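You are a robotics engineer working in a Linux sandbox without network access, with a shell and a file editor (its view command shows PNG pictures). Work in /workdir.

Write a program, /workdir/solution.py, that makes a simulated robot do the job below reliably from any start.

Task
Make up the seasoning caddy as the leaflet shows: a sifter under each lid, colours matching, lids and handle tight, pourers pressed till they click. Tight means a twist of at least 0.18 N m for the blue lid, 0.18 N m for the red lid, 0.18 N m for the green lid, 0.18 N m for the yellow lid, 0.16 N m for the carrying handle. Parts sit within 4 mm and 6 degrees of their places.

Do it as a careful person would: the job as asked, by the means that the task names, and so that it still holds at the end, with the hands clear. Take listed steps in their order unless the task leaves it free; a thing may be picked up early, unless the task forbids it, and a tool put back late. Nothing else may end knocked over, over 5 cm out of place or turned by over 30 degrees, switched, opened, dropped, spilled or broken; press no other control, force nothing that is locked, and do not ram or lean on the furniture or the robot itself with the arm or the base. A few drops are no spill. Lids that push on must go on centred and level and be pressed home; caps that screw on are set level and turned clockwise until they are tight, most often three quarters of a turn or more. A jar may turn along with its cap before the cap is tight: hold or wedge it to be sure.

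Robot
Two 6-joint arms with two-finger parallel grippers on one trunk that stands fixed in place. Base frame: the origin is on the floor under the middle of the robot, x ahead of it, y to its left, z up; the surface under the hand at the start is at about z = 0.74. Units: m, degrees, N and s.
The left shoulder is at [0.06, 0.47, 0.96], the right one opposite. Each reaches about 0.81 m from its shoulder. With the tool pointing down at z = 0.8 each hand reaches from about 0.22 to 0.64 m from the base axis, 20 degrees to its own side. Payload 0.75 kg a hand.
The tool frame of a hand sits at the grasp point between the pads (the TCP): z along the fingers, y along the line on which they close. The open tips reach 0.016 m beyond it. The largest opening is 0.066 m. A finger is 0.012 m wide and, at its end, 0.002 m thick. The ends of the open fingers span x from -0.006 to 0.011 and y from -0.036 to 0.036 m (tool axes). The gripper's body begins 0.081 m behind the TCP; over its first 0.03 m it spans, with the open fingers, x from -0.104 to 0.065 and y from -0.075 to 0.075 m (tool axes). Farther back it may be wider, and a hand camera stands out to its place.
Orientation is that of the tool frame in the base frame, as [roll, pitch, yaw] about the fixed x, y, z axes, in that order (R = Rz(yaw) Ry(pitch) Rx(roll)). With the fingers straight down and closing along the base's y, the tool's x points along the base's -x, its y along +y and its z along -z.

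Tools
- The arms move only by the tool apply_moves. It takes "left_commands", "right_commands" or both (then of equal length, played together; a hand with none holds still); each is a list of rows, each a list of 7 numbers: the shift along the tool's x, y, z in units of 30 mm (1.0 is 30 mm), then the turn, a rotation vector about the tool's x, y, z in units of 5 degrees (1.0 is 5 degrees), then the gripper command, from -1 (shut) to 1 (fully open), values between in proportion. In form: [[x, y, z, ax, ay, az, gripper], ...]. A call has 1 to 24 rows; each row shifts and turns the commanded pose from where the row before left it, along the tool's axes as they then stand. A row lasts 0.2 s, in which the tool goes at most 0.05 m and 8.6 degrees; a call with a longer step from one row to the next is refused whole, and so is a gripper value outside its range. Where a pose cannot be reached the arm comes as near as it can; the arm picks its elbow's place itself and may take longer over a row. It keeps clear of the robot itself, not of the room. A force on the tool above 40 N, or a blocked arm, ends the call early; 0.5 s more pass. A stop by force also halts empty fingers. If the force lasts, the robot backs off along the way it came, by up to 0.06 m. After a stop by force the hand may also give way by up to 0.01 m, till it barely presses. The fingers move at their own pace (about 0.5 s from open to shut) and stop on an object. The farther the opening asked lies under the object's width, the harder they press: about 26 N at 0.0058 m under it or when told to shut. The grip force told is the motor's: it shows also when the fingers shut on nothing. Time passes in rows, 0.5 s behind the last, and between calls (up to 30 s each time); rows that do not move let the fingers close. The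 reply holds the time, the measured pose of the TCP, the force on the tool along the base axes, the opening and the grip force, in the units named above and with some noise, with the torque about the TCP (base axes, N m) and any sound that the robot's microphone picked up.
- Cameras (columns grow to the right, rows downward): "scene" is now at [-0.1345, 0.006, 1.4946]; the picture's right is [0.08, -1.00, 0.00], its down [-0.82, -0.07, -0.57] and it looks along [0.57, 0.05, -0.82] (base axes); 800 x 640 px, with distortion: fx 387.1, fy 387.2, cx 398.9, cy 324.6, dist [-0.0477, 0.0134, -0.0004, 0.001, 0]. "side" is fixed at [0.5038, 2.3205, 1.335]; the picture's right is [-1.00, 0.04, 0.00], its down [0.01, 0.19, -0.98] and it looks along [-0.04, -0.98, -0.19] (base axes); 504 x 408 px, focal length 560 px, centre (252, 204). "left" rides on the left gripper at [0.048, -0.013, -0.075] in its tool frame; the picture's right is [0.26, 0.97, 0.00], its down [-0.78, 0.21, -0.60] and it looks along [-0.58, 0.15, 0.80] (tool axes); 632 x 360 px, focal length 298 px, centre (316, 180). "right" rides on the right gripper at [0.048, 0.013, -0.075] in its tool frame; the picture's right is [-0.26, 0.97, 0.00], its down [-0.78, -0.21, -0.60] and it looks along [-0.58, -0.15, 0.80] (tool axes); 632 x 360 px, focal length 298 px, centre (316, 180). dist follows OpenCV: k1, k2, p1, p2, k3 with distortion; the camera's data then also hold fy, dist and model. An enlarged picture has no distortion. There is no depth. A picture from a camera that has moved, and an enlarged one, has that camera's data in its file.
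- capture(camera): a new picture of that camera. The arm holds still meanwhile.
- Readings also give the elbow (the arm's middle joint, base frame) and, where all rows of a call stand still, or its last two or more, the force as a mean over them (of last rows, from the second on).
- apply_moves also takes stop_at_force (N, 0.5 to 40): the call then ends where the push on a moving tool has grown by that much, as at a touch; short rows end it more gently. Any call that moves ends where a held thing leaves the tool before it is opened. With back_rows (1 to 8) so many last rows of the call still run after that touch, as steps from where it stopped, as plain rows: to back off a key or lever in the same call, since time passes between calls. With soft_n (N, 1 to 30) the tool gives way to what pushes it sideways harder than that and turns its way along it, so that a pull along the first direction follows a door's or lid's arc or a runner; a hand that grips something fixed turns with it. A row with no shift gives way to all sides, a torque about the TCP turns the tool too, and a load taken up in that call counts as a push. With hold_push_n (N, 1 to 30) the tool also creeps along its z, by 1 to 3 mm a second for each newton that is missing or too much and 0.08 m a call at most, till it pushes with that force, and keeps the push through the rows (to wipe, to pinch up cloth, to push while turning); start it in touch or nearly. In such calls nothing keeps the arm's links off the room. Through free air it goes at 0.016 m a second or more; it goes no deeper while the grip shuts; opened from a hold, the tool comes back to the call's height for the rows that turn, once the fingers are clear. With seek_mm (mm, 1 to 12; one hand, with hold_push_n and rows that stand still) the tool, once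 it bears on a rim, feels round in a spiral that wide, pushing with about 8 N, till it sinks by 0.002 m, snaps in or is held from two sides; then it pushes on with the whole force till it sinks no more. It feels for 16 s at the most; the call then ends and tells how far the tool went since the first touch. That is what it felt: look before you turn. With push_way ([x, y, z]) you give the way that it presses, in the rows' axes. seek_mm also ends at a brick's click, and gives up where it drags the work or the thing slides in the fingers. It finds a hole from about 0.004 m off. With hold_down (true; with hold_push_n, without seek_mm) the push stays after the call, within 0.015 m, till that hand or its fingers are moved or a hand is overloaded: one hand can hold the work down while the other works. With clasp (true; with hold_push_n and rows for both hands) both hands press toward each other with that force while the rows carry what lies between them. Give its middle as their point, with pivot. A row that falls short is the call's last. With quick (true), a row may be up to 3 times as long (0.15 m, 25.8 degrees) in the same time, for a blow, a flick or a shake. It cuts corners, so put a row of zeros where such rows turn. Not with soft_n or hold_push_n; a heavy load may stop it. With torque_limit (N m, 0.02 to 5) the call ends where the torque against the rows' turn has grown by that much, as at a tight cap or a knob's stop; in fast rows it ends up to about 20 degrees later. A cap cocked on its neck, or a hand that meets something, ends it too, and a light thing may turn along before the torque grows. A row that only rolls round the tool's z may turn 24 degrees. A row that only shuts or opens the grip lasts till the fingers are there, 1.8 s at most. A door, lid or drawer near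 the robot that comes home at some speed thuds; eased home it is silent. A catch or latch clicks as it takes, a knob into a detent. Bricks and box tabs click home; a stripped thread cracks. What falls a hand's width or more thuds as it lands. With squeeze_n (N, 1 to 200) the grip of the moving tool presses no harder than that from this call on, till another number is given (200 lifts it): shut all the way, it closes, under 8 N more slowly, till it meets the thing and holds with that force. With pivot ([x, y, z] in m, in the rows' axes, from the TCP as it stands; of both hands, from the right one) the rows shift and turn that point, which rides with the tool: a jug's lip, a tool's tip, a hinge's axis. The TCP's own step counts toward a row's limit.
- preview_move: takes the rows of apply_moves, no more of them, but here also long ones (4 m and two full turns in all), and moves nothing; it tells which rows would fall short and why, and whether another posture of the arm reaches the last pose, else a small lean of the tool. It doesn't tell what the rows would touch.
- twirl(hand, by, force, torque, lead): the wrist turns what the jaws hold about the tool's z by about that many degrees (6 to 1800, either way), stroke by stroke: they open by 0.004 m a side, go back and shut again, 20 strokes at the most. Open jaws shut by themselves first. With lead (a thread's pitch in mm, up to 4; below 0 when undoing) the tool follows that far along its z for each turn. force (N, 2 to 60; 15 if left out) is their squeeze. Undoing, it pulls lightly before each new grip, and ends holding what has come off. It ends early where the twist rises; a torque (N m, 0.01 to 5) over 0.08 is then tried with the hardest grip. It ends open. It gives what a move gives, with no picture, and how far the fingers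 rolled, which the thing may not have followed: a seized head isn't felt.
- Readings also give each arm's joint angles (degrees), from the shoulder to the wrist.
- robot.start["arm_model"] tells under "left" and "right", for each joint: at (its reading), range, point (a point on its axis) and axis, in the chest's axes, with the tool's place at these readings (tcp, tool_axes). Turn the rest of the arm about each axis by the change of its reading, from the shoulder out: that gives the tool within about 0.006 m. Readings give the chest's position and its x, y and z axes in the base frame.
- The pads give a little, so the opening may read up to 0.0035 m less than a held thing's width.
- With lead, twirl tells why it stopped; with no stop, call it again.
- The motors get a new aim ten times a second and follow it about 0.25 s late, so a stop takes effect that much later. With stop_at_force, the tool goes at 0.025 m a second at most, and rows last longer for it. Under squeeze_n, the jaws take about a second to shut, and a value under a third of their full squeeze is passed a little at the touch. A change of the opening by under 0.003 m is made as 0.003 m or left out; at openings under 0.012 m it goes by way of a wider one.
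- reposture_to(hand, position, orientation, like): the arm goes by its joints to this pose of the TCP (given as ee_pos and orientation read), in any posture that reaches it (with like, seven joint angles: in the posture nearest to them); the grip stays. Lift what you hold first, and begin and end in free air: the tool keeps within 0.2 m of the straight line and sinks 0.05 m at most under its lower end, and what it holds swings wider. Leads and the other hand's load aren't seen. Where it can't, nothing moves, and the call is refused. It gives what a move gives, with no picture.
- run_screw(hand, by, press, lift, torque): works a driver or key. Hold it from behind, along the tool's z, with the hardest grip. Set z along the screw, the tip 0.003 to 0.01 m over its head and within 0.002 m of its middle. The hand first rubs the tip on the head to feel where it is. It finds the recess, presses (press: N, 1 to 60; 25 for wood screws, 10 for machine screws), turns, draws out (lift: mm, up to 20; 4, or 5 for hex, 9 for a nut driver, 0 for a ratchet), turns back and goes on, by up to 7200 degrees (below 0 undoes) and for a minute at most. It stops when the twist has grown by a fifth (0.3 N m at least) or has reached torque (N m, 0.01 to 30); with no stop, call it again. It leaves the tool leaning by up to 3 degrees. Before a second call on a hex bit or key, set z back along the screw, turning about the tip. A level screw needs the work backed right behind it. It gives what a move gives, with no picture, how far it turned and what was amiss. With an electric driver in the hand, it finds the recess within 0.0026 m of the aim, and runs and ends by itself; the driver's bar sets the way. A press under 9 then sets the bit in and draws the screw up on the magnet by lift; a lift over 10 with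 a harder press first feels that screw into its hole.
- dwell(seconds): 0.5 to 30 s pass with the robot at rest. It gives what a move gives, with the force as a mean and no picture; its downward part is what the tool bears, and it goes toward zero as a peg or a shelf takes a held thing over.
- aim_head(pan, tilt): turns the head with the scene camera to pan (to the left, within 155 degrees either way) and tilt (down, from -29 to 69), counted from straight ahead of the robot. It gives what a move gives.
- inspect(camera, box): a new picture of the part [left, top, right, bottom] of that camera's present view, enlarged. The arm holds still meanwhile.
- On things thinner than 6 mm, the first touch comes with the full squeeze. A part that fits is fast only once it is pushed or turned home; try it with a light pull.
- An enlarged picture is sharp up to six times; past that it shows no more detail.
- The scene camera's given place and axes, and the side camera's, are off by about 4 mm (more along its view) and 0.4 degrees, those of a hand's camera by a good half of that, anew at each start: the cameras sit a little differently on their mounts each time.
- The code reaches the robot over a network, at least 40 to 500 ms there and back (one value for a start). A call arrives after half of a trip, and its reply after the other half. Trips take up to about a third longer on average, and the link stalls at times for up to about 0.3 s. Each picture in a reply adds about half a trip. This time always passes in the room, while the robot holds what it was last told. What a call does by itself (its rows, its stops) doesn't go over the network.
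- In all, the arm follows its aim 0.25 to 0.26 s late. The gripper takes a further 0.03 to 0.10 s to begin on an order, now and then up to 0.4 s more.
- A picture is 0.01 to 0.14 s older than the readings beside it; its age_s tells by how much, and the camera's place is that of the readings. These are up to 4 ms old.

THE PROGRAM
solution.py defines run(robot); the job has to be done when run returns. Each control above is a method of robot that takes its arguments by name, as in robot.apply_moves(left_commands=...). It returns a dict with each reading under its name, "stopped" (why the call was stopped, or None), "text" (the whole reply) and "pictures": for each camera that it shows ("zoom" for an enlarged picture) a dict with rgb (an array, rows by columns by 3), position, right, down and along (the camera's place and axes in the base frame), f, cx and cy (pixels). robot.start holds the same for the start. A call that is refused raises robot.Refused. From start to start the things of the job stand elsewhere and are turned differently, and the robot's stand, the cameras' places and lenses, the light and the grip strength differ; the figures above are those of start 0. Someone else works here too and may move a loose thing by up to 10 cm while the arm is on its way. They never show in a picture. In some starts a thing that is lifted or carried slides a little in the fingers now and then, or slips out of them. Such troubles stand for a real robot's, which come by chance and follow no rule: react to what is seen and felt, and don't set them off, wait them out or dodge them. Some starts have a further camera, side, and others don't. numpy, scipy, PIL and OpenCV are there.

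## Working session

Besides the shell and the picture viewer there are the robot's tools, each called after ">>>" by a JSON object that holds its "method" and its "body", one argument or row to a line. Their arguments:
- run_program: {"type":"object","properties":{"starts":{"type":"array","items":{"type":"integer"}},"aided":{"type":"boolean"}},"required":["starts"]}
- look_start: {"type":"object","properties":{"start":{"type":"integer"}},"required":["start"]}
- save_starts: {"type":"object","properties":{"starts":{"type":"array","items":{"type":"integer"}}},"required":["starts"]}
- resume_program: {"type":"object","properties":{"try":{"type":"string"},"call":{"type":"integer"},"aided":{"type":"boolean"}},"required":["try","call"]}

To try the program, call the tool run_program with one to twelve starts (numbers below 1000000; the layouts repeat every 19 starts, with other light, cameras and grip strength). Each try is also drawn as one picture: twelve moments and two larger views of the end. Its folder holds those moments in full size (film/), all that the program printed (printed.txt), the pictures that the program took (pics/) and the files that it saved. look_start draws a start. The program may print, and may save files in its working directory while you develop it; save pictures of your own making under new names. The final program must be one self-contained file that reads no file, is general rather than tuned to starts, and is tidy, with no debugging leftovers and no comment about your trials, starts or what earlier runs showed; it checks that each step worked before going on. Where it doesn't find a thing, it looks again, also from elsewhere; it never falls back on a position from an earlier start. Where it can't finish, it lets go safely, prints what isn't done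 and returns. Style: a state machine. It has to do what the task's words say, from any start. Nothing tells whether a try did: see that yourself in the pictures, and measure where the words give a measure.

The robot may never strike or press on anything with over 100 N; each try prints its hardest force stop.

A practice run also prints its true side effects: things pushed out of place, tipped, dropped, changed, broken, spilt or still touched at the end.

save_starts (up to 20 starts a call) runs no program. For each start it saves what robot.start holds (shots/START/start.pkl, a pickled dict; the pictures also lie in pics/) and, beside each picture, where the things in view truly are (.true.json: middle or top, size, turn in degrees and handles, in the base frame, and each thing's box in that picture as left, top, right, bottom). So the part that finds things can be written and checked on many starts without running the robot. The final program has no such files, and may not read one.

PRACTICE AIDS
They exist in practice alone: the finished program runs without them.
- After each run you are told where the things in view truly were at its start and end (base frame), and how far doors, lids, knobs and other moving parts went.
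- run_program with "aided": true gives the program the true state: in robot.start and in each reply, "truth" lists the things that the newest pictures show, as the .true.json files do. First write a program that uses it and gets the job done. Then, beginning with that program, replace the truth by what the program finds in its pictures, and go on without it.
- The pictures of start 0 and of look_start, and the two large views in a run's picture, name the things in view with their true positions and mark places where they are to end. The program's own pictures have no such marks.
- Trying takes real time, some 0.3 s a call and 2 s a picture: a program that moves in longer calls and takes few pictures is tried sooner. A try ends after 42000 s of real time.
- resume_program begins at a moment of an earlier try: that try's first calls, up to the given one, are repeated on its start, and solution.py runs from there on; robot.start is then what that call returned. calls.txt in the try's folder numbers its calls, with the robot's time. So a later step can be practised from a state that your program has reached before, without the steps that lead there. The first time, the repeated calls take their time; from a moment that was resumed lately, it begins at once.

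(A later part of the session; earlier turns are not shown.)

View /workdir/tmp/a.png

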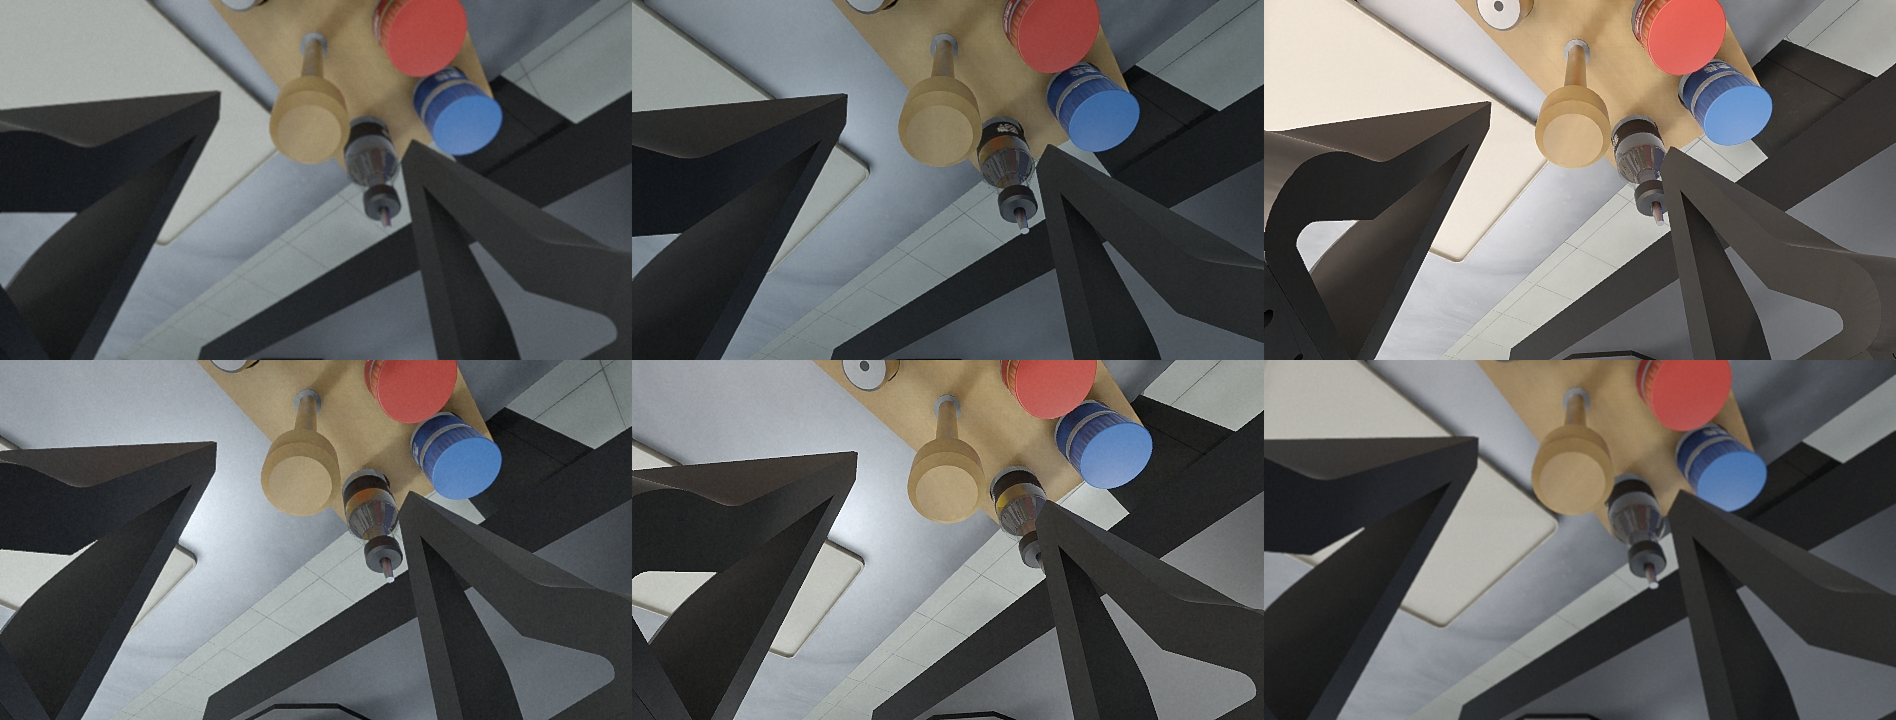

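```bash
cd /workdir && cat dr.py && cat exp/drops.py && python3 dr.py 062 | cut -c1-330 | head -120
```

```text
import sys,re,glob
for d in sorted(glob.glob(f'runs/{sys.argv[1]}*')):
    print('==',d); line=''
    for l in open(d+'/dev.log'):
        n=l.split()[0][1:]
        if 'DROP' in l: line+=n+' '
        elif 'LANDED' in l: m=re.search(r'\[([-\d., ]+)\] (\S+)$',l.strip()); c=[float(x) for x in m[1].split(',')]; line+='L(%.0f %.0f %.0f t%s) '%(*[1e3*x for x in c],m[2])
        elif 'found Fallen' in l: line+='F '
        elif 'set down' in l: line+='>'+('lying' if 'lying' in l else 'up')+' '
        elif 'TROUBLE' in l and 'on purpose' not in l:
            t=l.strip().split('TROUBLE ')[1].split(); s='!'+t[0]+':'+' '.join(t[-4:])
            line+=('" ' if line.rstrip('" ').endswith(s) else s+' ')
        elif 'DONE' in l or 'GAVEUP' in l:
            name=l.split('DONE ' if 'DONE' in l else 'GAVEUP ')[1].split(' failures')[0].strip().replace('sifter on the','sifter')
            if 'GAVEUP' in l or '!' in line or 'F ' in line or len(sys.argv)>2: print(('ok  ' if 'DONE' in l else 'FAIL'),name,line[:330])
            line=''
VERBOSE=False
RNG=np.random.default_rng(int(os.getcwd().split('start')[-1]) if 'runs' in os.getcwd() else 0)
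DROPPED=set(); KINDS=('jar','sifter','lid','cruet','pourer','holder','handle')
def drop_on_the_way(job,share):
    hand=job.carrier(); entry=SEATS[hand.held.kind].entry
    options=stances(hand,Relief(job.world),job.target(),hand.grasp,0.03)
    if not options: return
    stance=min(options,key=lambda s:s.cost+0.2*norm(s.q-hand.q))
    q=hand.solve(*job.over_seat(hand,stance.R,entry+0.016),stance.q)
    route=q is not None and plan_route(hand,Relief(job.world),hand.q,q,hand.width,job.other(hand).points(job.other(hand).q,OPEN))
    if not route: return
    qs=[q for a,b in itertools.pairwise(route) for q in joint_steps(a,b)]
    k=int(share*len(qs)); qs=qs[:k+3]; kind=hand.held.kind
    before=[np.array(t['centre']) for t in job.robot.capture(camera='scene')['truth'] if kind in t['name']]
    log('DROP',hand.held,'row',k,'of',len(qs),'foot',hand.carried(hand.pose(qs[min(k+1,len(qs)-1)])).p*1e3)
    hand.send([q+hand.lead(q) for q in qs],[0 if j<k else hand.width+.008 for j in range(len(qs))]); hand.grip(0.0)
    for t in job.robot.capture(camera='scene')['truth']:
        if kind in t['name'] and all(norm(t['centre']-b)>.002 for b in before): log('LANDED',t['name'],t['centre'],t['tilt'])
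    raise Trouble('dropped on purpose')
_place0=Job.place
def place(job):
    if job.doing() not in DROPPED and job.steps[0][0].kind in KINDS:
        DROPPED.add(job.doing()); drop_on_the_way(job,RNG.uniform(.1,1))
    return _place0(job)
Job.place=place
def screw(job):
    part,site=job.steps[0]; return job.step_done
Job.screw=screw
def press(job): return job.step_done
Job.press=press
def give_up(job):
    part,site=job.steps[0]; log('GAVEUP',job.doing()); print('GAVE UP',job.doing())
    if any(h.held for h in job.hands): return None
    job.steps=[s for s in job.steps if s is not job.steps[0] and not(s[1]==site and part.kind in('jar','cruet'))]; job.searches,job.shaken,job.world.doubtful=0,False,[]
    return job.survey
Job.give_up=give_up
def step_done(job):
    log('DONE' if any(job.steps[0] is a for a in ASSEMBLY) else 'RECHECKED',job.doing(),'failures',job.failures[job.doing()]); job.steps.pop(0); job.searches,job.shaken,job.world.doubtful=0,False,[]
    for hand in job.hands: hand.mishaps, hand.heard_click = [], False
    return job.survey
Job.step_done=step_done
_down0=Job.set_down
def set_down(job,stance,part):
    log('  set down',part,'lying' if part.fallen else 'up','ang %.0f'%(stance.grasp.angle/DEG),part.p*1e3); _down0(job,stance,part)
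    job.robot.capture(camera='scene'); log('     then',true_off(part))
Job.set_down=set_down
_miss0=find_missing
def find_missing(world,view,parts,around,reach):
    n=len(world.loose); _miss0(world,view,parts,around,reach)
    for f in world.loose[n:]:
        if JOB[0].world: log('  found',type(f).__name__,f,f.middle*1e3,'match %.2f ev %.0f'%(f.match(view),f.evidence(view)),true_off(f)); f.fallen and shot('found',view,f)
def run(robot):
    sys.stdout=open(os.devnull,'w'); job=begin(robot); drive(job,job.set_up)
== runs/062_start1
ok   blue jar 79 L(318 208 763 t90) F >up 
ok   yellow jar 225 L(483 39 785 t69) !check:sit in its seat F >up 
ok   sifter blue jar 327 L(405 -176 755 t19) !fetch:0.0 mm, not 37.4 
ok   sifter yellow jar >lying !relay:0.0 mm, not 37.4 >lying !relay:it where it was >lying >up 682 L(280 -4 745 t0) 
ok   green lid 855 L(474 -57 751 t0) !check:sit in its seat " !fetch:it where it was 
ok   orange cruet 1111 L(513 119 819 t13) !check:sit in its seat F >up 
FAIL black pourer 1205 L(432 444 12 t118) !search:nowhere to be seen " " " " " " 
FAIL orange pourer 1538 L(647 0 753 t90) !search:nowhere to be seen " " " " " " 
ok   holder 1870 L(514 290 759 t90) F !relay:it do not agree >up 
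== runs/062_start10
ok   blue jar 78 L(265 49 785 t69) !check:sit in its seat F >up 
ok   green jar 224 L(421 48 798 t15) !check:sit in its seat F >up 
FAIL sifter yellow jar >lying !relay:it where it was >lying !relay:it where it was F !relay:it where it was F !relay:it do not agree " !relay:it where it was F !relay:it do not agree " 
FAIL blue lid 765 L(312 58 789 t88) !check:sit in its seat !search:nowhere to be seen " " " " " 
ok   green lid 1185 L(468 -27 763 t90) !check:sit in its seat >lying >up 
ok   yellow lid 1321 L(512 2 789 t90) !check:sit in its seat F >up 
ok   black cruet 1431 L(464 382 766 t90) F >up 
ok   orange cruet 1508 L(497 189 770 t81) F !relay:it do not agree " " " >up 
ok   black pourer 1650 L(406 242 753 t90) !check:sit in its seat 
ok   orange pourer 1734 !check:sit in its seat 
FAIL holder 1819 L(428 133 781 t90) !check:sit in its seat F !relay:1.6 mm, not 30.0 F >lying !relay:it do not agree " " >up !relay:it where it was F !relay:it where it was 
== runs/062_start13
ok   blue jar 80 L(268 11 785 t72) !check:sit in its seat F >up 
ok   red jar 177 L(352 15 799 t33) !check:sit in its seat F >lying >up !fetch:it where it was 
ok   green jar 314 L(425 19 798 t20) !check:sit in its seat F >up 
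ok   yellow jar 412 L(392 209 779 t0) !place:now the measured one 
ok   sifter red jar 536 L(419 -35 759 t117) !check:sit in its seat 
FAIL sifter green jar 617 L(566 92 745 t180) >lying !relay:it where it was !relay:1.4 mm, not 37.4 !relay:it where it was " " !relay:hand can bring it F !relay:it where it was 
FAIL sifter yellow jar !relay:it where it was " " " " " " " 
FAIL blue lid 1036 !check:sit in its seat !search:nowhere to be seen " " " " " 
ok   red lid 1374 !check:sit in its seat >lying >up 
ok   yellow lid 1546 F !relay:it do not agree " " " >lying >up 
ok   black cruet 1756 L(226 107 786 t113) L(578 375 796 t0) !check:sit in its seat F >lying >up 
ok   orange cruet !fetch:now the measured one F >lying >up 1949 L(382 481 762 t89) F >up 
ok   orange pourer 2101 !check:sit in its seat 
ok   holder 2187 L(511 227 759 t90) F >up !relay:for the left hand >lying !relay:it do not agree >up !relay:for the left hand >lying >up 
FAIL handle 2344 F !relay:for the right hand !search:nowhere to be seen F !relay:it where it was F !relay:it where it was F !relay:it where it was !search:nowhere to be seen " 
== runs/062_start16
ok   blue jar 95 L(529 38 787 t91) F >up 
ok   red jar !fetch:it where it was 184 L(522 243 767 t90) F >up 
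ok   yellow jar 312 L(565 249 767 t90) F >lying >up 
ok   red lid 647 !check:sit in its seat >lying >up 
FAIL sifter yellow jar 861 !check:sit in its seat >lying >lying >lying F !relay:it where it was F F !relay:it where it was F F !relay:it where it was F F !relay:it where it was F F !relay:it where it was F F !relay:it where it was 
ok   orange cruet 1258 L(579 275 766 t90) !check:sit in its seat !fetch:0.0 mm, not 44.0 F >up 
FAIL black pourer 1373 L(69 151 63 t52) !check:sit in its seat !search:nowhere to be seen " F !search:nowhere to be seen " " " 
ok   holder F >lying !relay:it do not agree " " " >up 1918 L(463 124 781 t90) !check:sit in its seat F >up 
== runs/062_start2
ok   blue jar 95 L(377 182 768 t81) F !relay:hand can bring it !search:nowhere to be seen F !relay:hand can bring it !search:nowhere to be seen F >lying >up 
ok   green jar !fetch:it where it was 362 L(409 56 801 t0) !check:sit in its seat F >up 
FAIL blue lid 743 L(480 -205 761 t13) !check:sit in its seat !search:nowhere to be seen " " " " " 
ok   black cruet 1341 L(437 288 766 t90) F >up 
FAIL black pourer 1448 !search:nowhere to be seen " " " " " " 
FAIL orange pourer 1784 !fetch:it do not agree !relay:it do not agree !check:sit in its seat !search:nowhere to be seen " " " 
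ok   holder 2097 L(437 131 781 t90) !check:sit in its seat F !relay:it do not agree !relay:it where it was F >up 
FAIL handle 2234 F !relay:hand can bring it !search:nowhere to be seen F !relay:hand can bring it !relay:it where it was F !relay:it where it was !search:nowhere to be seen F !relay:hand can bring it 
== runs/062_start6
ok   blue jar !slide:the caddy has moved 124 L(441 215 763 t90) F !relay:it do not agree >up 
ok   red jar 214 L(526 402 767 t90) L(435 375 779 t0) L(535 451 779 t0) F !relay:it where it was F >lying >up 
ok   green jar 336 L(489 281 783 t12) F >up 
ok   yellow jar 408 L(550 335 767 t90) !search:nowhere to be seen F >up 
FAIL sifter yellow jar >lying !relay:it where it was F !relay:it where it was F !relay:it where it was F !relay:it where it was F !relay:it where it was F !relay:0.0 mm, not 37.4 F !relay:it where it was F !relay:it where it was 
FAIL sifter blue jar 929 >lying >up >lying !relay:it do not agree !check:sit in its seat !fetch:it where it was >lying !relay:it where it was F !relay:it where it was F !relay:it where it was F !relay:it where it was F !relay:it where it was 
ok   red lid 1305 !check:sit in its seat 
FAIL black cruet 1507 !check:sit in its seat !search:nowhere to be seen " " " " " 
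ok   orange cruet 1816 F >up 
ok   orange pourer >up 1910 !check:sit in its seat F !relay:for the left hand F !relay:0.0 mm, not 26.0 
ok   holder !fetch:0.0 mm, not 30.0 F >up 2138 
ok   handle 2170 !check:sit in its seat 
```

```bash
cd /workdir && cat lg.sh res.sh t86.py t92.py; grep -n "sifter on the yellow" runs/062_start10/dev.log | head -3; cat exp/dev.py exp/full.py
```

```text
#!/bin/bash
# lg.sh RUN FROM TO : dev log between calls
awk -v a=${2:-0} -v b=${3:-99999} '{n=substr($1,2)+0} n>=a && n<=b' runs/$1*/dev.log | grep -v 'move ' | cut -c1-${4:-170}
#!/bin/bash
# res.sh RUN CALL STATE : build a solution that resumes
cat > exp/resume.py <<F
VERBOSE=${4:-False}
def run(robot):
    job=restore(robot,'$1',$2); drive(job,job.$3)
F
python3 build.py exp/dev.py exp/full.py exp/resume.py
from dv import *
def thaw(run,ck):
    job=unpickle(f'{run}/ck_{ck}.pkl'); w=fresh(job.world); P=lambda p:(Fallen if p.fallen else Part)(p.kind,p.colour,p.p,p.axis)
    w.loose=[P(p) for p in job.world.loose]; hands=[]
    for h in job.hands:
        H=Hand.__new__(Hand); H.__dict__.update(h.__dict__); H.held=h.held and P(h.held); H.grasp=h.grasp and Grasp(*h.grasp); hands.append(H)
    return job,w,hands
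if __name__=='__main__':
  for run,ck,to in (('057_start14',958,None),('057_start9',1262,(.58748,.26,.744))):
    job,w,hands=thaw(run,ck); H=hands[0]; part,site=job.steps[0]; r=Relief(w)
    tgt=Part(part.kind,part.colour,to) if to else w.seat(Part(part.kind,part.colour),site,0)
    print(run,H.pose()[0],H.q/DEG,H.grasp,H.carried().axis,H.held.fallen)
    for st in stances(H,r,tgt,H.grasp,.03)[:2]:
        end=raised(H,st.q,st.p[2]+.035); print(' to',st.p,st.q/DEG,st.cost,plan_route(H,r,H.q,end,H.width) is not None)
        for z in np.arange(min(H.pose()[0][2],st.p[2]+.035),1.1,.025):
            a,b=raised(H,H.q,z),raised(H,end,z)
            if a is None or b is None: print('  z %.3f'%z,a is None,b is None); continue
            seg=lambda a,b,m,ab:(all(r.clears(H.points(q,H.width),m,ab) for q in np.linspace(a,b,20)[1:-1]),round(max(np.arccos(H.carried(H.pose(q)).axis[2]) for q in np.linspace(a,b,20))/DEG))
            print('  z %.3f'%z,seg(H.q,a,.002,0),seg(a,b,.016,.015),seg(b,end,.002,0))
from dv import *
class Replay:
    Refused=RuntimeError
    def __init__(s,run,i): s.start=start(i); s.run=run; s.q=[]
    def pic(s,name): return {'pictures':{name:load(s.run,s.q.pop(0))}}
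    def capture(s,camera): return s.pic(camera)
    def inspect(s,camera,box): return s.pic('zoom')
    def aim_head(s,**k): pass
def replay(run,i,scene,side,calls):
    r=Replay(run,i); r.q=list(scene)+list(calls); e=Eye(r); w=e.first_survey(); c0=w.caddy.state.copy(); r.q=list(calls)
    print(run,'caddy',c0*[1e3,1e3,1/DEG]); h=Hand(r,side); h.q=h.rest; ims=[]
    reg0=register
    def reg(v,c):
        out=reg0(v,c); v2=out[0]; print('   share %.2f n %d'%(out[2],len(out[1][0])),'moved',(v2.p-v.p)*1e3,end=' ')
        im=img(v2); dots(im,v2.project(c.edges(v2.p)[0][0]),(255,0,255),1); ims.append(cv2.resize(im,None,fx=.6,fy=.6)); return out
    sys.modules['dv'].register=reg
    for n in calls:
        ok=h.sight(w.caddy); print(n,ok,'scatter %.2f'%h.refit() if h.sightings else '')
    sys.modules['dv'].register=reg0
    print('  cal',h.calibration/CALIBRATION_SPREAD); print('  per view',[round(float(misfit(v,*e).std()),2) for q,v,e in h.sightings])
    return ims
if __name__=='__main__':
    ims=replay('059_start74',74,range(9,16),'left',[19,21,24,27,29,32,36,39])
    replay('059_start74',74,range(49,56),'left',[59,61,64,66,68,71,75,77])
    ims+=replay('058_start64',64,range(9,16),'right',[44,46,49,51,54,56,60,63])
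    replay('058_start64',64,range(73,80),'right',[108,110,112,114,117,119,121,125])
    sheet(ims,cols=4)
192:[512 1065s] checkpoint fetch sifter on the yellow jar 230MB
194:[515 1078s] checkpoint fetch sifter on the yellow jar 230MB
195:[515 1078s] checkpoint relay sifter on the yellow jar 230MB
import pickle, time, sys, types, os, glob
from PIL import Image
np.set_printoptions(precision=2,suppress=True,linewidth=200)
class Proxy:
    def __init__(s,robot): s.attach(robot); s.n=0; s.start=dict(robot.start); s.t=0
    def attach(s,robot): s.__dict__['robot']=robot; s.Refused=robot.Refused
    def __getstate__(s): return dict(n=s.n,t=s.t,start={k:v for k,v in s.start.items() if k!='pictures'})
    def __setstate__(s,d): s.__dict__.update(d)
    def __getattr__(s,name):
        f=getattr(s.__dict__['robot'],name)
        def call(**k):
            s.n+=1; r=f(**k); s.last=r; s.t=r.get('t',s.t)
            odd=[l for l in r['text'].split('\n') if l and not l.startswith(('left','right','t:','chest','head','truth','mean','stops so far'))] if name in('apply_moves','dwell') else []
            if odd: log('TEXT',str(odd)[:300])
            return r
        return call
def _register():
    m=types.ModuleType(__name__); m.__dict__.update(globals()); sys.modules[__name__]=m
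_LOG=open('dev.log','a') if 'runs' in os.getcwd() else sys.stdout
JOB=[None]
def log(*a): print('[%d %.0fs]'%(JOB[0].robot.n,JOB[0].robot.t) if JOB[0] else '',*a,file=_LOG,flush=True)
def checkpoint(job,name=''):
    _register(); keep=[h.sightings for h in job.hands]
    for h in job.hands: h.sightings=[]
    wide=job.eye.wide; job.eye.wide=copy.copy(wide or job); job.eye.wide.rgb=job.eye.wide.hidden=job.eye.wide.raw=None; pickle.dump(job,open(f'ck_{job.robot.n}.pkl','wb')); job.eye.wide=wide; log('checkpoint',name,'%dMB'%(__import__('resource').getrusage(0).ru_maxrss//1024))
    for h,k in zip(job.hands,keep): h.sightings=k
def restore(robot,run,n):
    _register(); job=pickle.load(open(glob.glob(f'/workdir/runs/{run}*/ck_{n}.pkl')[0],'rb')); job.robot.attach(robot); JOB[0]=job
    job.__dict__.setdefault('shaken',False); job.world.__dict__.setdefault('doubtful',[])
    return job
def dump(name,obj):
    _register(); pickle.dump(obj,open(name+'.pkl','wb'))
def truth_now(job,*names):
    T=job.robot.capture(camera='scene').get('truth') or []
    for t in T:
        if any(n in t['name'] for n in names): log('   truth',t['name'],t['centre'],t['yaw'],t['tilt'])
def shot(tag,v,*parts):
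    im=np.ascontiguousarray(np.clip(v.rgb*(1-.35*v.hidden[...,None]),0,255).astype(np.uint8))
    for p in parts:
        for g in p.edges(v.p):
            for u in v.project(g[0]):
                if np.all(np.abs(u)<5000): cv2.circle(im,(int(round(u[0])),int(round(u[1]))),1,(255,0,255),-1)
    cv2.putText(im,'%d %s'%(JOB[0].robot.n,tag),(5,20),0,.6,(255,255,0),2)
    Image.fromarray(im).save('v_%04d_%s.jpg'%(JOB[0].robot.n,tag),quality=88)
def keep(tag,v,**k):
    v2=copy.copy(v); gain=v.rgb.reshape(-1,3).sum(0)/v.raw.reshape(-1,3).sum(0); v2.rgb=None; v2.hidden=np.packbits(v.hidden>0); v2.raw=cv2.imencode('.png',v.raw)[1]
    dump('k_%04d_%s'%(JOB[0].robot.n,tag),dict(view=v2,gain=gain,**k))
def _wrap(owner,name,after):
    if 'runs' not in os.getcwd(): return
    f=owner[name] if isinstance(owner,dict) else getattr(owner,name)
    def g(*a,**k):
        before=after(None,*a,pre=True)
        try: r=f(*a,**k)
        except Trouble as e: after(e,*a,pre=before); raise
        after(r,*a,pre=before); return r
    g.__name__=name
    if isinstance(owner,dict): owner[name]=g
    else: setattr(owner,name,g)
NAMES={'jar':dict(blue='salt',red='chilli',green='pepper',yellow='cumin'),'cruet':dict(black='soy',orange='vinegar')}
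def true_off(part):
    T=JOB[0].robot.last.get('truth') or []
    T=[t for t in T if part.kind in t['name'] and norm(t['centre']-part.middle)<.04]
    if not T: return ''
    t=min(T,key=lambda t:norm(t['centre']-part.middle)); return 'TRUE-est %s tilt %s/%.0f'%(np.round((t['centre']-part.middle)*1e3,1),t['tilt'],np.arccos(part.axis[2])/DEG)+(' %s %s'%(t.get('size'),t.get('foot_top_z')) if part.kind=='handle' else '')
def _see_load(r,h,v,pre):
    if pre is True:
        if 'runs' in os.getcwd(): keep('load',v,held=h.held,pose=h.pose(),grasp=h.grasp,width=h.width)
        return h.held
    log('  load',h.held,'shift',(h.held.p-pre.p)*1e3,'axis',(h.held.axis-pre.axis)/DEG,'clar %.2f'%h.carried().clarity(v),'w %.1f'%(h.width*1e3),'ang %.0f'%(h.grasp.angle/DEG),true_off(h.carried()),'' if r is True else r); shot('load',v,h.carried())
def _refind(r,w,v,part,reach,pre):
    if pre is True: return 0
    if v.size[0]==632:
        log('  refind',part,*((((r.middle-part.middle)*1e3),'turn %.0f'%(angle_between(r.axis,part.axis)/DEG),'plain %.2f'%r.plainness(v.without(w.before(r,v.p))),true_off(r)) if r else ('NONE',))); shot('refind',v,r or part)
    elif r is None: log('  scene lost',part,part.p)
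def _follow(r,w,v,*a,pre):
    if pre is True: return w.caddy
    d=(w.caddy.state-pre.state)*[1e3,1e3,1/DEG]
    if not r or np.abs(d).max()>1 or v.size[0]!=632: log('  caddy','hand' if v.size[0]==632 else 'scene',r,d,w.caddy.state*[1e3,1e3,1/DEG])
    if not r: shot('nocaddy',v.without([*w.parts(),*(a[0] if a else [])]),w.caddy)
LASTVIEW=[None]
_look0=Hand.look
def _look(h): LASTVIEW[0]=_look0(h); return LASTVIEW[0]
Hand.look=_look
def _seated(r,job,st,pre):
    if pre is True: return 0
    part=job.target(); v=LASTVIEW[0]; ok=isinstance(r,Part)
    log('  seated',part,st.hand.name[0]+'%.0f'%(st.grasp.angle/DEG),*(((r.p-part.p)*1e3,r.axis[:2]/DEG,'plain %.2f'%r.plainness(v.without(job.world.before(r,v.p))),true_off(r)) if ok else (r,))); shot('seated',v,r if ok else part)
def _move(r,h,p,*a,pre):
    if pre is True: return 0
    if VERBOSE: log('    move',h.name,'err',(h.pose()[0]-p)*1e3,'F',h.force,('foot z %.1f'%((h.carried().p[2]-TOP+WELL_DEPTH)*1e3)) if h.held else '')
VERBOSE=True
_wrap(Hand,'see_load',_see_load); _wrap(globals(),'refind',_refind); _wrap(globals(),'follow_caddy',_follow); _wrap(Job,'see_seated',_seated); _wrap(Hand,'move',_move)
def _work(r,job,h,pre):
    site=job.steps[0][1]; st=job.world.stack(site)
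    if pre is True: return st[0].into(job.world.caddy.p,job.world.caddy.R).p if st else 0
    T=job.robot.last.get('truth') or []; w=job.world; load=h.held and h.carried()
    near=lambda p:[np.array(t['centre']) for t in T if p.kind in t['name'] and norm(t['centre']-p.middle)<.03]
    msg='stack moved %s'%np.round((st[0].into(w.caddy.p,w.caddy.R).p-pre)[:2]*1e3,1) if st else ''
    cad=[t for t in T if 'caddy' in t['name'] and 'handle' not in t['name']]
    if load and near(load):
        if st and near(st[0]): base=near(st[0])[0]-st[0].middle
        elif cad and not st:
            yaw=w.caddy.yaw+wrap(2*(cad[0]['yaw']*DEG-w.caddy.yaw))/2; base=Caddy(*cad[0]['centre'][:2],yaw).site(site,0)-w.caddy.site(site,0)
        else: base=None
        if base is not None:
            e=(near(load)[0]-load.middle-base)*1e3; R=h.pose()[1]; y=unit(R[:,1]*[1,1,0]); msg+=' REL %s %s %.1f %.1f'%(load.kind,h.name[0],e@np.cross(y,UP),e@y)
    if msg: log('     ',msg)
_wrap(Job,'see_work',_work)
def drive(job,state,until=lambda job,state:False):
    while state and not until(job,state):
        name=state.__name__
        if name in('fetch','place','screw','press','tighten','recover','finish','relay','search'): checkpoint(job,name+' '+job.doing())
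        t0=time.process_time()
        try: state=state()
        except (Trouble,job.robot.Refused) as trouble:
            log('TROUBLE',name,job.doing(),trouble); print(f'{job.doing()}: {trouble}'); state=job.recover
    return state
def begin(robot):
    job=Job(Proxy(robot)); JOB[0]=job; return job
def only(job,*keys): job.steps=[(p,s) for p,s in ASSEMBLY if (p.kind,s) in keys or p.kind in keys]
_follow0=Arm.follow
def _follow_logged(self,qs,force=(0,0,0),torque=(0,0,0),free=True,**k):
    q0,aim0,play=self.q.copy(),self.aim.copy(),self.play.copy()
    r=_follow0(self,qs,force,torque,free,**k)
    if 'runs' in os.getcwd():
        with open('follow.pkl','ab') as f: pickle.dump(dict(n=self.robot.n,hand=self.name,q0=q0,aim0=aim0,play=play,qs=np.array(qs),q=self.q,aim=self.aim,free=free,force=force,held=self.held and self.held.kind,F=self.force,T=self.torque,stop=r),f)
    return r
Arm.follow=_follow_logged
VERBOSE=False
_turn0=Job.turn
def _turn(self,run,cap,push,feel):
    log('  turn',run[0].hand.name,'tilt %.0f'%(run[0].grasp.angle/DEG),'x%d'%len(run),'open %.0f'%(run[0].opening*1e3),'to go %.1f'%(self.to_go(cap)*1e3),push)
    return _turn0(self,run,cap,push,feel)
Job.turn=_turn
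_ease0=Hand.ease
def _ease(h):
    log('    ease Fz',h.force[2],'twists',np.array(TW)); TW.clear(); _ease0(h)
Hand.ease=_ease
def run(robot):
    job=begin(robot); drive(job,job.set_up)
TW=[]; _twist0=Hand.twist
def _twist(h): TW.append(_twist0(h)); return TW[-1]
Hand.twist=_twist
```

```bash
cd /workdir && cat src/60_plan* | sed -n 1,300p
```

```text
# ---------------------------------------------------------------- planning

# How a part is gripped: at which heights along it, how far the fingertips reach past its axis there,
# and at which angles in degrees between the fingers and that axis. The best choices come first.
Grip = namedtuple("Grip", "heights overlap angles")
GRIPS = {
    "jar": Grip((0.043,), 0.008, (20, 30, 40, 10, 0)),
    "cruet": Grip((0.062,), 0.008, (20, 30, 40, 10, 0)),
    "holder": Grip((0.045,), 0.008, (20, 30, 40, 10, 0)),
    "sifter": Grip((0.007,), 0.0035, (0, 10, 20, 30, 40, -20, -35)),
    "lid": Grip((0.014, 0.0175), 0.008, (0, 10, 20, 30, 40, -20, -35)),
    "pourer": Grip((0.016,), 0.005, (30, 45, 20, 55, 65, 75, 90, -45, -55, -65)),
    "handle": Grip((0.133,), 0.008, (-70, -60, -80, -90, -100, 0, 10)),
}
# Further grips that serve to move a part to another spot.
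RELAY_GRIPS = GRIPS | {
    "handle": Grip((0.09, 0.11, 0.06, 0.035), 0.004, (90, 75, 105, 60, 120, -90, -75, -105, -60, -120)),
}
# A fallen part is gripped near its middle if there is room, at whatever angle lets the hand turn it up again.
ANY_ANGLE = (45, 30, 60, 15, -45, -30, -60, 75, 90, -75, 105, -105, 120, -120, 135, -135, 150, -150, 180)
FALLEN_GRIPS = {
    "jar": Grip((0.037, 0.022, 0.01), 0.006, ANY_ANGLE),
    "cruet": Grip((0.045, 0.064, 0.025), 0.006, ANY_ANGLE),
    "holder": Grip((0.033, 0.048, 0.015), 0.006, ANY_ANGLE),
    "lid": Grip((0.012,), 0.006, ANY_ANGLE),
    "sifter": Grip((0.007, 0.003), 0.002, ANY_ANGLE),
}
JAR_HOLD = Grip((0.027, 0.024), 0.007, (50, 57, 64))
TURNS = {"lid": Grip((0.014,), 0.008, (0, 10, 20, 30)), "handle": Grip((0.134,), 0.008, (0, 10, 20))}
PRESS = Grip((0.022,), 0.0, (0, 10, 20, 30))
TIGHTEN = Grip((0.016, 0.018), 0.007, (20, 30, 40, 50))
# Walls beside the caddy's wells that the fingers can pinch: middle, direction and thickness.
Wall = namedtuple("Wall", "x y yaw width")
WALLS = [Wall(x, -0.038, 90 * DEG, 0.0236) for x in (0.0, -0.072, 0.072)] + [Wall(0.05, 0.0656, 0.0, 0.0188)]
# Where both hands reach all of the caddy: near the robot, lengthwise, its jars toward the right hand.
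WORK_POSE, WORK_LEEWAY = np.array([0.38, 0.08, -8 * DEG]), np.array([0.025, 0.025, 6 * DEG])

# The bearings in which a part may be laid down.
YAWS = np.arange(0, 360, 60) * DEG

Grasp = namedtuple("Grasp", "height overlap angle")
Stance = namedtuple("Stance", "cost hand grasp p R q opening")


def grasps(grip):
    return [Grasp(height, grip.overlap, angle * DEG) for height in grip.heights for angle in grip.angles]


def grasp_point(part, grasp, R):
    """Where the TCP lies when the tool, with the axes R, grips the part so."""
    return part.at(grasp.height) - R @ [FINGER_X, 0, TIP - grasp.overlap]


def clearance(part, stance):
    """How far a hand must rise from a stance for its fingertips to be well over the part."""
    return part.rings()[..., 2].max() + 0.018 - (stance.p + TIP * stance.R[:, 2])[2]


def grasp_axes(part, grasp, spin):
    frame = np.eye(3) if part.upright else rot_z(bearing(part.axis)) @ rot_y(np.pi / 2)
    return between(frame[:, 2], part.axis) @ frame @ hand_axes(spin, grasp.angle)


def strain(q):
    """What speaks against a posture: an arm near its stretch, and a wrist near its limits."""
    limits = np.r_[q[2] - 45 * DEG, q[4] - 22 * DEG, 112 * DEG - q[4], 70 * DEG - abs(q[3]), 140 * DEG - abs(q[5])]
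    return np.maximum(-limits, 0) @ [0.15, 0.15, 0.1, 0.02, 0.02] / DEG


def crowding(relief, points, margins=(0.012, 0.008, 0.006, 0.004, 0.002), costs=(0, 0.3, 0.8, 2, 6)):
    """What speaks against having these points where they are; infinite if they touch something."""
    return next((cost for margin, cost in zip(margins, costs) if relief.clears(points, margin)), np.inf)


def finger_crowding(relief, point, points):
    """The crowding of fingers that grip at a point. Where there is no other way, they may brush a tray's rim."""
    past = relief.past_rim(point, points)
    cost = crowding(relief, points) if past < 0 else np.inf
    if cost == np.inf and -0.006 < past < RIM / 2 and points[:, 2].min() > TRAY_FLOOR + 0.002:
        return 12 + 1000 * past + crowding(relief, np.maximum(points, (-1, -1, Tray.LEVEL + 0.002)))
    return cost


def stance_at(hand, relief, part, grasp, R, rise, near=WRIST_DOWN):
    """The stance in which a hand with the axes R grips a part and can rise straight up; None if it cannot."""
    p, R = hand.placing(part.p, R, part.axis) if hand.held else (grasp_point(part, grasp, R), R)
    q = hand.solve(p, R, near, 2 * DEG)
    top = None if q is None else hand.solve(p + rise * UP, R, q, 0.5 * DEG)
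    if top is None:
        return None
    cost = strain(q) + crowding(relief, hand.body(q) - 0.005 * UP, (0.024, 0.016, 0.01), (0, 0.5, 2))
    cost += 3 * sum(alike(R, axes) for axes in hand.mishaps)
    width = width_at(part, grasp.height)
    best = (np.inf, None)
    for gap, penalty in ((0.016, 0), (0.011, 0.6), (0.007, 2)):
        if cost + penalty < best[0]:
            points = p + fingers(width + gap) @ R.T + 0.001 * UP
            best = min(best, (cost + penalty + finger_crowding(relief, part.at(grasp.height), points), width + gap),
                       key=lambda option: option[0])
    return Stance(best[0], hand, grasp, p, R, q, best[1]) if best[1] else None


def stances(hand, relief, part, grasp, rise, step=10 * DEG):
    """The stances for a grasp all round a part, best first."""
    key, found = (hand, part, grasp, rise, step), []
    if key in relief.stances:
        return relief.stances[key]
    for spin in np.arange(0, 2 * np.pi, step):
        R = grasp_axes(part, grasp, spin)
        # Fingers that close level, or nearly, keep a lying part from rolling away.
        roll = abs(np.arcsin(R[2, 1]))
        stance = roll < 35 * DEG and (part.upright or R[2, 2] < 0) and stance_at(hand, relief, part, grasp, R, rise)
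        if stance:
            found.append(stance._replace(cost=stance.cost + 4 * roll + 0.2 * abs(stance.q[5])))
    return relief.stances.setdefault(key, sorted(found, key=lambda stance: stance.cost))


def awkwardness(grip, grasp):
    """What speaks against a grasp wherever it is made: how far down it stands among the grip's choices."""
    return 0.4 * grip.angles.index(round(grasp.angle / DEG)) + 0.8 * grip.heights.index(grasp.height)


def plan_pick(hands, relief, part, grip):
    """Stances in which to take hold of a part, best first."""
    found = [stance._replace(cost=stance.cost + awkwardness(grip, grasp))
             for hand in hands for grasp in grasps(grip) for stance in stances(hand, relief, part, grasp, 0.04)[:2]]
    return sorted(found, key=lambda stance: stance.cost)


def relay_grip(part):
    return (RELAY_GRIPS | FALLEN_GRIPS if part.fallen else RELAY_GRIPS)[part.kind]


def plan_transfer(hands, relief, part, target, grip):
    """The cost and the pair of stances that best pick a part up and set it down as target; or None."""
    best = (np.inf, None, None)
    for pick in plan_pick(hands, relief, part, grip):
        for place in stances(pick.hand, relief, target, pick.grasp, 0.035)[:4] if pick.cost < best[0] else []:
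            cost = pick.cost + place.cost + 0.2 * norm(place.q - pick.q)
            best = min(best, (cost, pick, place), key=lambda option: option[0])
    return best if best[1] else None


def free_spots(world, relief, part, toward, axes=()):
    """The part set down on bare places, those nearest to a point first; with these axes, or as it usually rests."""
    front = world.edge.p[0] + 0.05
    floor = world.floor(level_grid((front, -0.5), (0.6, 0.7), TABLE, 0.04).reshape(-1, 3))
    floor = floor[floor[:, 2] < TOP]
    rooms = {z: relief.bare_room(z + 0.001) for z in (TABLE, TRAY_FLOOR)}
    for point in floor[np.argsort(norm(floor - at_height(toward, TABLE)))]:
        laid = [part.laid(point, axis) for axis in axes]
        for spot in laid or resting_poses(Part(part.kind, part.colour), point, YAWS):
            core = np.linspace(spot.p, spot.at(spot.height), 8)
            if rooms[point[2]][relief.cells(core)].min() > part.radius + 0.018 and core[:, 0].min() > front - 0.001:
                yield spot


def plan_relay(world, hands, relief, part, target):
    """The cost and the stances of a transfer to a spot from which a hand can seat the part, and that spot; or None.

    A fallen part that cannot be stood up at once is first laid so that it can.
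    If it is upside down, it may first have to be moved to where there is room for that.
    """
    grip = relay_grip(part)
    givers = [hand for hand in hands if plan_pick([hand], relief, part, grip)]
    stages = [((), None), (heading(YAWS), UP), ([-UP], heading(0))]
    for axes, then in stages[:1 + part.fallen + (part.axis[2] < -0.7)]:
        options = []
        for giver in givers:
            toward = np.array([0.38, (giver.shoulder[1] + target.p[1]) / 2])
            for spot in itertools.islice(free_spots(world, relief, part, toward, axes), 30):
                first = plan_transfer([giver], relief, part, spot, grip)
                if then is None:
                    second = first and plan_transfer(hands, relief, spot, target, GRIPS[part.kind])
                else:
                    further = spot.laid(world.floor(spot.mark), then)
                    second = first and plan_transfer([giver], relief, spot, further, grip)
                if second:
                    options.append((first[0] + second[0] + 3 * norm(spot.p - part.p), *first[1:], spot))
        if options:
            return min(options, key=lambda option: option[0])
    return None


def sweeps(hand, relief, part, grasp, step):
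    """Runs of stances in which a hand turns an upright part clockwise, by a step from each to the next."""
    runs = []
    for spin in np.arange(0, -4 * np.pi, -step):
        last = runs[-1][-1].q if runs and runs[-1] else WRIST_DOWN
        stance = stance_at(hand, relief, part, grasp, grasp_axes(part, grasp, spin), 0.025, last)
        if stance and runs and (not runs[-1] or np.abs(stance.q - last).max() < 3 * step):
            runs[-1].append(stance)
        else:
            runs.append([])
    return [run for run in runs if len(run) > 1]


def swept(run):
    """The angle through which a run of stances turns."""
    return sum(norm(rot_vector(b.R @ a.R.T)) for a, b in itertools.pairwise(run))


def plan_stroke(hands, relief, part):
    """The longest easy run of stances that turns a part clockwise; or None."""
    best = (0.0, None)
    for hand, grasp in itertools.product(hands, grasps(TURNS[part.kind])):
        for run in sweeps(hand, relief, part, grasp, 7.5 * DEG):
            worth = (len(run) - 1) / (4 + np.mean([stance.cost for stance in run]))
            best = max(best, (worth, run), key=lambda option: option[0])
    return best[1]


def gap_between(a, b, opening_a, opening_b):
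    """The least distance between two hands in these stances."""
    first, second = (s.hand.points(s.q, opening) for s, opening in ((a, opening_a), (b, opening_b)))
    return cKDTree(first).query(second, distance_upper_bound=0.05)[0].min()


def plan_tightening(hands, relief, jar, lid):
    """A stance that holds a jar, a short run of stances in which the other hand turns its lid, and the cost."""
    best = (np.inf, None, None)
    width = 2 * jar.radius
    for holder, turner in itertools.permutations(hands):
        holds = [stance for grasp in grasps(JAR_HOLD)
                 for stance in stances(holder, relief, jar, grasp, 0.055, 4 * DEG)[:8]]
        runs = [run[k:k + 5] for grasp in grasps(TIGHTEN) if holds
                for run in sweeps(turner, relief, lid, grasp, 5 * DEG) for k in range(len(run) - 4)]
        runs = {(run[0].grasp, round(run[0].q[5], 3)): run for run in runs}.values()
        pairs = [(hold.cost + awkwardness(JAR_HOLD, hold.grasp) + awkwardness(TIGHTEN, run[0].grasp)
                  + np.mean([stance.cost for stance in run]), hold, run) for hold in holds for run in runs]
        for cost, hold, run in sorted(pairs, key=lambda pair: pair[0]):
            if cost >= best[0]:
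                break
            if unit(hold.R[:2, 2]) @ unit(run[2].R[:2, 2]) < -0.7:
                gap = min(gap_between(hold, stance, width, stance.opening) for stance in run[::2])
                cost += 400 * max(0.015 - gap, 0) if gap > 0.0065 else np.inf
                best = min(best, (cost, hold, run), key=lambda option: option[0])
    return best if best[1] else None


def raised(hand, q, z):
    """Joint readings with the TCP lifted to this height, drawn toward the shoulder as far as that needs."""
    p, R = hand.pose(q)
    outward = heading(q[0])
    options = (hand.solve(at_height(p, z) - back * outward, R, q) for back in np.arange(0, 0.2, 0.005))
    return q if z <= p[2] else next((found for found in options if found is not None), None)


def viewpoint(relief, stance, point, height):
    """Joint readings at least this high over a stance from which the camera sees a point well; or None.

    If need be, the hand leans less than in the stance, and is drawn back toward the shoulder.
    """
    hand, lean = stance.hand, rot_vector(between(-UP, stance.R[:, 2]))
    heights = height + np.arange(0, 0.12, 0.012)
    for back, less, z, share in itertools.product((0, 0.015, 0.03, 0.05), (0, 0.4, 0.8), heights, (1.0, 0.6, 0.0)):
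        p, R = stance.p + z * UP, rot(-less * lean) @ stance.R
        # The point is to show midway between the fingers, and not beyond their tips.
        x, y, _ = (point - p) @ R
        shift = np.linalg.lstsq(R[:2, :2].T, [share * max(x + 0.008, 0), y], rcond=0.2)[0]
        q = hand.solve(p + np.r_[shift, 0] - back * heading(stance.q[0]), R, stance.q)
        if q is not None and hand.frames(q, point) and relief.clears(hand.points(q, OPEN), 0.008, 0.008):
            return q
    return None


def plan_lookouts(world, hand, aside):
    """Spots all over a hand's half of the table, each with joint readings from which its camera sees it aslant.

    As far as the arm allows, the line of sight is turned by the angle aside from the way to the spot.
    """
    relief, (lens, axes) = Relief(world), hand.mount()
    for y, x in itertools.product(-hand.side * np.array([0.0, 0.2, 0.4, 0.6]), (0.32, 0.56)):
        spot = np.array([x, y + world.caddy.p[1] / 2, TABLE])
        for way, tilt in itertools.product(aside + np.array([0, -40, 40, -80, 80, -120, 120]) * DEG, (10 * DEG, 0)):
            R = hand_axes(bearing(spot - hand.shoulder) + way, tilt)
            q = hand.solve(spot - 0.34 * R @ axes @ unit([0, -0.15, 1]) - R @ lens, R, margin=5 * DEG)
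            if q is not None and relief.clears(hand.points(q, OPEN), 0.03, 0.03):
                yield spot, q
                break


def plan_route(hand, relief, start, end, opening, others):
    """Joint readings to pass, up, across and down, clear of things and of the other hand's points; or None."""
    tree = cKDTree(others)

    def gap(points):
        return tree.query(points, distance_upper_bound=0.05)[0].min()

    def passable(a, b, margin, above, least_gap, tilt):
        count = int(max(norm(hand.pose(a)[0] - hand.pose(b)[0]) / 0.012, np.abs(a - b).max() / (5 * DEG))) + 2
        for q in np.linspace(a, b, count)[1:-1]:
            points = hand.points(q, opening)
            if not relief.clears(points, margin, above) or gap(points) < least_gap:
                return False
            if hand.held and hand.held.kind in ("jar", "cruet", "holder") and not hand.held.fallen:
                if hand.carried(hand.pose(q)).axis[2] < np.cos(tilt):
                    return False
```

```bash
cd /workdir && ./lg.sh 062_start10 512 700 150 | grep -v 'checkpoint' | head -50; echo ======; grep -n "sifter on the yellow" runs/062_start6/dev.log | head -1;  grep -n "sifter on the yellow" runs/062_start1/dev.log | head -1
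```

```text
[512 1065s]   caddy scene True [ 0.15 -0.27  0.08] [395.2   82.54 352.73]
[515 1078s]   refind sifter [-2.28 -0.55  3.59] turn 167 plain 0.82 TRUE-est [-5.8  0.7  0.4] tilt 168/167
[521 1115s]   refind sifter [-0.58  1.56  0.07] turn 2 plain 0.80 TRUE-est [-5.3 -0.8  0.3] tilt 168/169
[527 1124s]   load sifter shift [-0.4  -0.01 -0.62] axis [ 4.48 -0.23 -5.09] clar 0.76 w 36.1 ang -135 TRUE-est [-3.5 -1.8 -0.5] tilt 166/162 False
[527 1124s]   set down sifter lying ang -135 [432.32 260.   758.7 ]
[537 1138s]      then TRUE-est [-3.3 -2.   0.3] tilt 90/90
[541 1145s]   caddy scene True [ 0.   -0.01  0.  ] [395.2   82.53 352.73]
[544 1167s]   refind sifter NONE
[544 1167s] TROUBLE relay sifter on the yellow jar the left camera does not see it where it was
[545 1171s]     ease Fz 3.8 twists []
[555 1183s]   caddy scene True [-0.  0. -0.] [395.2   82.53 352.73]
[555 1183s]   found Part sifter [421.03 -49.45 745.02] match 0.92 ev 34 TRUE-est [-5.   0.5 -0. ] tilt 180/0
[558 1201s]   seated yellow jar l20 [-0.29 -1.25 -0.11] [-0.05  0.13] plain 0.83 TRUE-est [-5.3 -0.2  0.1] tilt 0/0
[558 1201s] RECHECKED yellow jar failures 1
[563 1210s]   caddy scene True [-0.03 -0.14 -0.03] [395.2   82.54 352.73]
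[566 1223s]   refind sifter [ 0.47 -0.15 -0.36] turn 178 plain 0.83 TRUE-est [-5.5  0.6  0.3] tilt 180/178
[569 1237s]   refind sifter [0.15 0.52 1.04] turn 0 plain 1.00 TRUE-est [-5.6  0.1 -0.7] tilt 180/179
[575 1246s]   load sifter shift [-0.07 -0.02  0.78] axis [-0.03  0.11 -0.02] clar 0.94 w 36.3 ang 150 TRUE-est [-5.8  0.  -0.2] tilt 180/179 True
[575 1246s]   set down sifter lying ang 150 [ 307.42 -308.49  758.54]
[583 1264s]      then TRUE-est [-5.9  3.2  0.5] tilt 90/90
[588 1274s]   caddy scene True [-0.   -0.01  0.  ] [395.2   82.53 352.73]
[591 1299s]   refind sifter [-0.95  2.67  2.22] turn 115 plain 0.84 TRUE-est [-7.   0.7  1.3] tilt 90/91
[594 1316s]   refind sifter NONE
[594 1316s] TROUBLE relay sifter on the yellow jar the right camera does not see it where it was
[595 1319s]     ease Fz 3.3 twists []
[604 1328s]   caddy scene True [-0.  0. -0.] [395.2   82.54 352.73]
[607 1328s]   caddy scene True [0. 0. 0.] [395.2   82.54 352.73]
[607 1328s]   found Fallen sifter [433.78 259.95 753.16] match 0.77 ev 23 TRUE-est [-9.8 -1.9  5.8] tilt 90/26
[610 1369s]   seated yellow jar l20 [ 0.54 -1.23 -1.27] [-0.04 -0.16] plain 0.82 TRUE-est [-6.  -0.2  1.3] tilt 0/0
[610 1369s] RECHECKED yellow jar failures 1
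[615 1378s]   caddy scene True [ 0.04 -0.43  0.02] [395.2   82.53 352.73]
[618 1399s]   refind sifter [-3.   -2.71  7.65] turn 90 plain 0.91 TRUE-est [-5.1 -0.7  0.2] tilt 90/90
[621 1414s]   refind sifter NONE
[621 1414s] TROUBLE relay sifter on the yellow jar the left camera does not see it where it was
[622 1418s]     ease Fz 3.5 twists []
[631 1428s]   caddy scene True [-0. -0. -0.] [395.2   82.53 352.73]
[634 1428s]   caddy scene True [0.   0.01 0.  ] [395.2   82.54 352.73]
[634 1428s]   found Fallen sifter [433.69 259.85 753.22] match 0.76 ev 22 TRUE-est [-9.7 -1.8  5.8] tilt 90/27
[637 1470s]   seated yellow jar l20 [-0.32 -1.33 -0.03] [-0.03  0.24] plain 0.84 TRUE-est [-5.4 -0.4  0. ] tilt 0/0
[637 1470s] RECHECKED yellow jar failures 1
[642 1479s]   caddy scene True [-0.2  -0.41  0.01] [395.2   82.54 352.73]
[645 1499s]   refind sifter [-10.62  -5.85  17.23] turn 90 plain 0.97 TRUE-est [-4.8 -0.6 -0.1] tilt 90/89
[648 1514s]   refind sifter [ 2.33 -0.78 -0.12] turn 29 plain 0.79 TRUE-est [-7.1  0.2  0.1] tilt 90/117
[648 1514s] TROUBLE relay sifter on the yellow jar two looks at it do not agree
[649 1518s]     ease Fz 3.2 twists []
[658 1532s]   caddy scene True [0. 0. 0.] [395.2   82.54 352.73]
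[661 1548s]   seated yellow jar l20 [-0.46 -1.3   0.27] [-0.11  0.15] plain 0.82 TRUE-est [-5.3 -0.1 -0.3] tilt 0/0
[661 1548s] RECHECKED yellow jar failures 1
[666 1557s]   caddy scene True [-0.26 -0.12 -0.02] [395.2   82.53 352.73]
[669 1578s]   refind sifter [-9.34 -6.15 15.63] turn 90 plain 0.89 TRUE-est [-5.4  0.2  0.7] tilt 90/90
======
243:[703 1694s] checkpoint fetch sifter on the yellow jar 239MB
188:[508 1072s] checkpoint fetch sifter on the yellow jar 234MB
```

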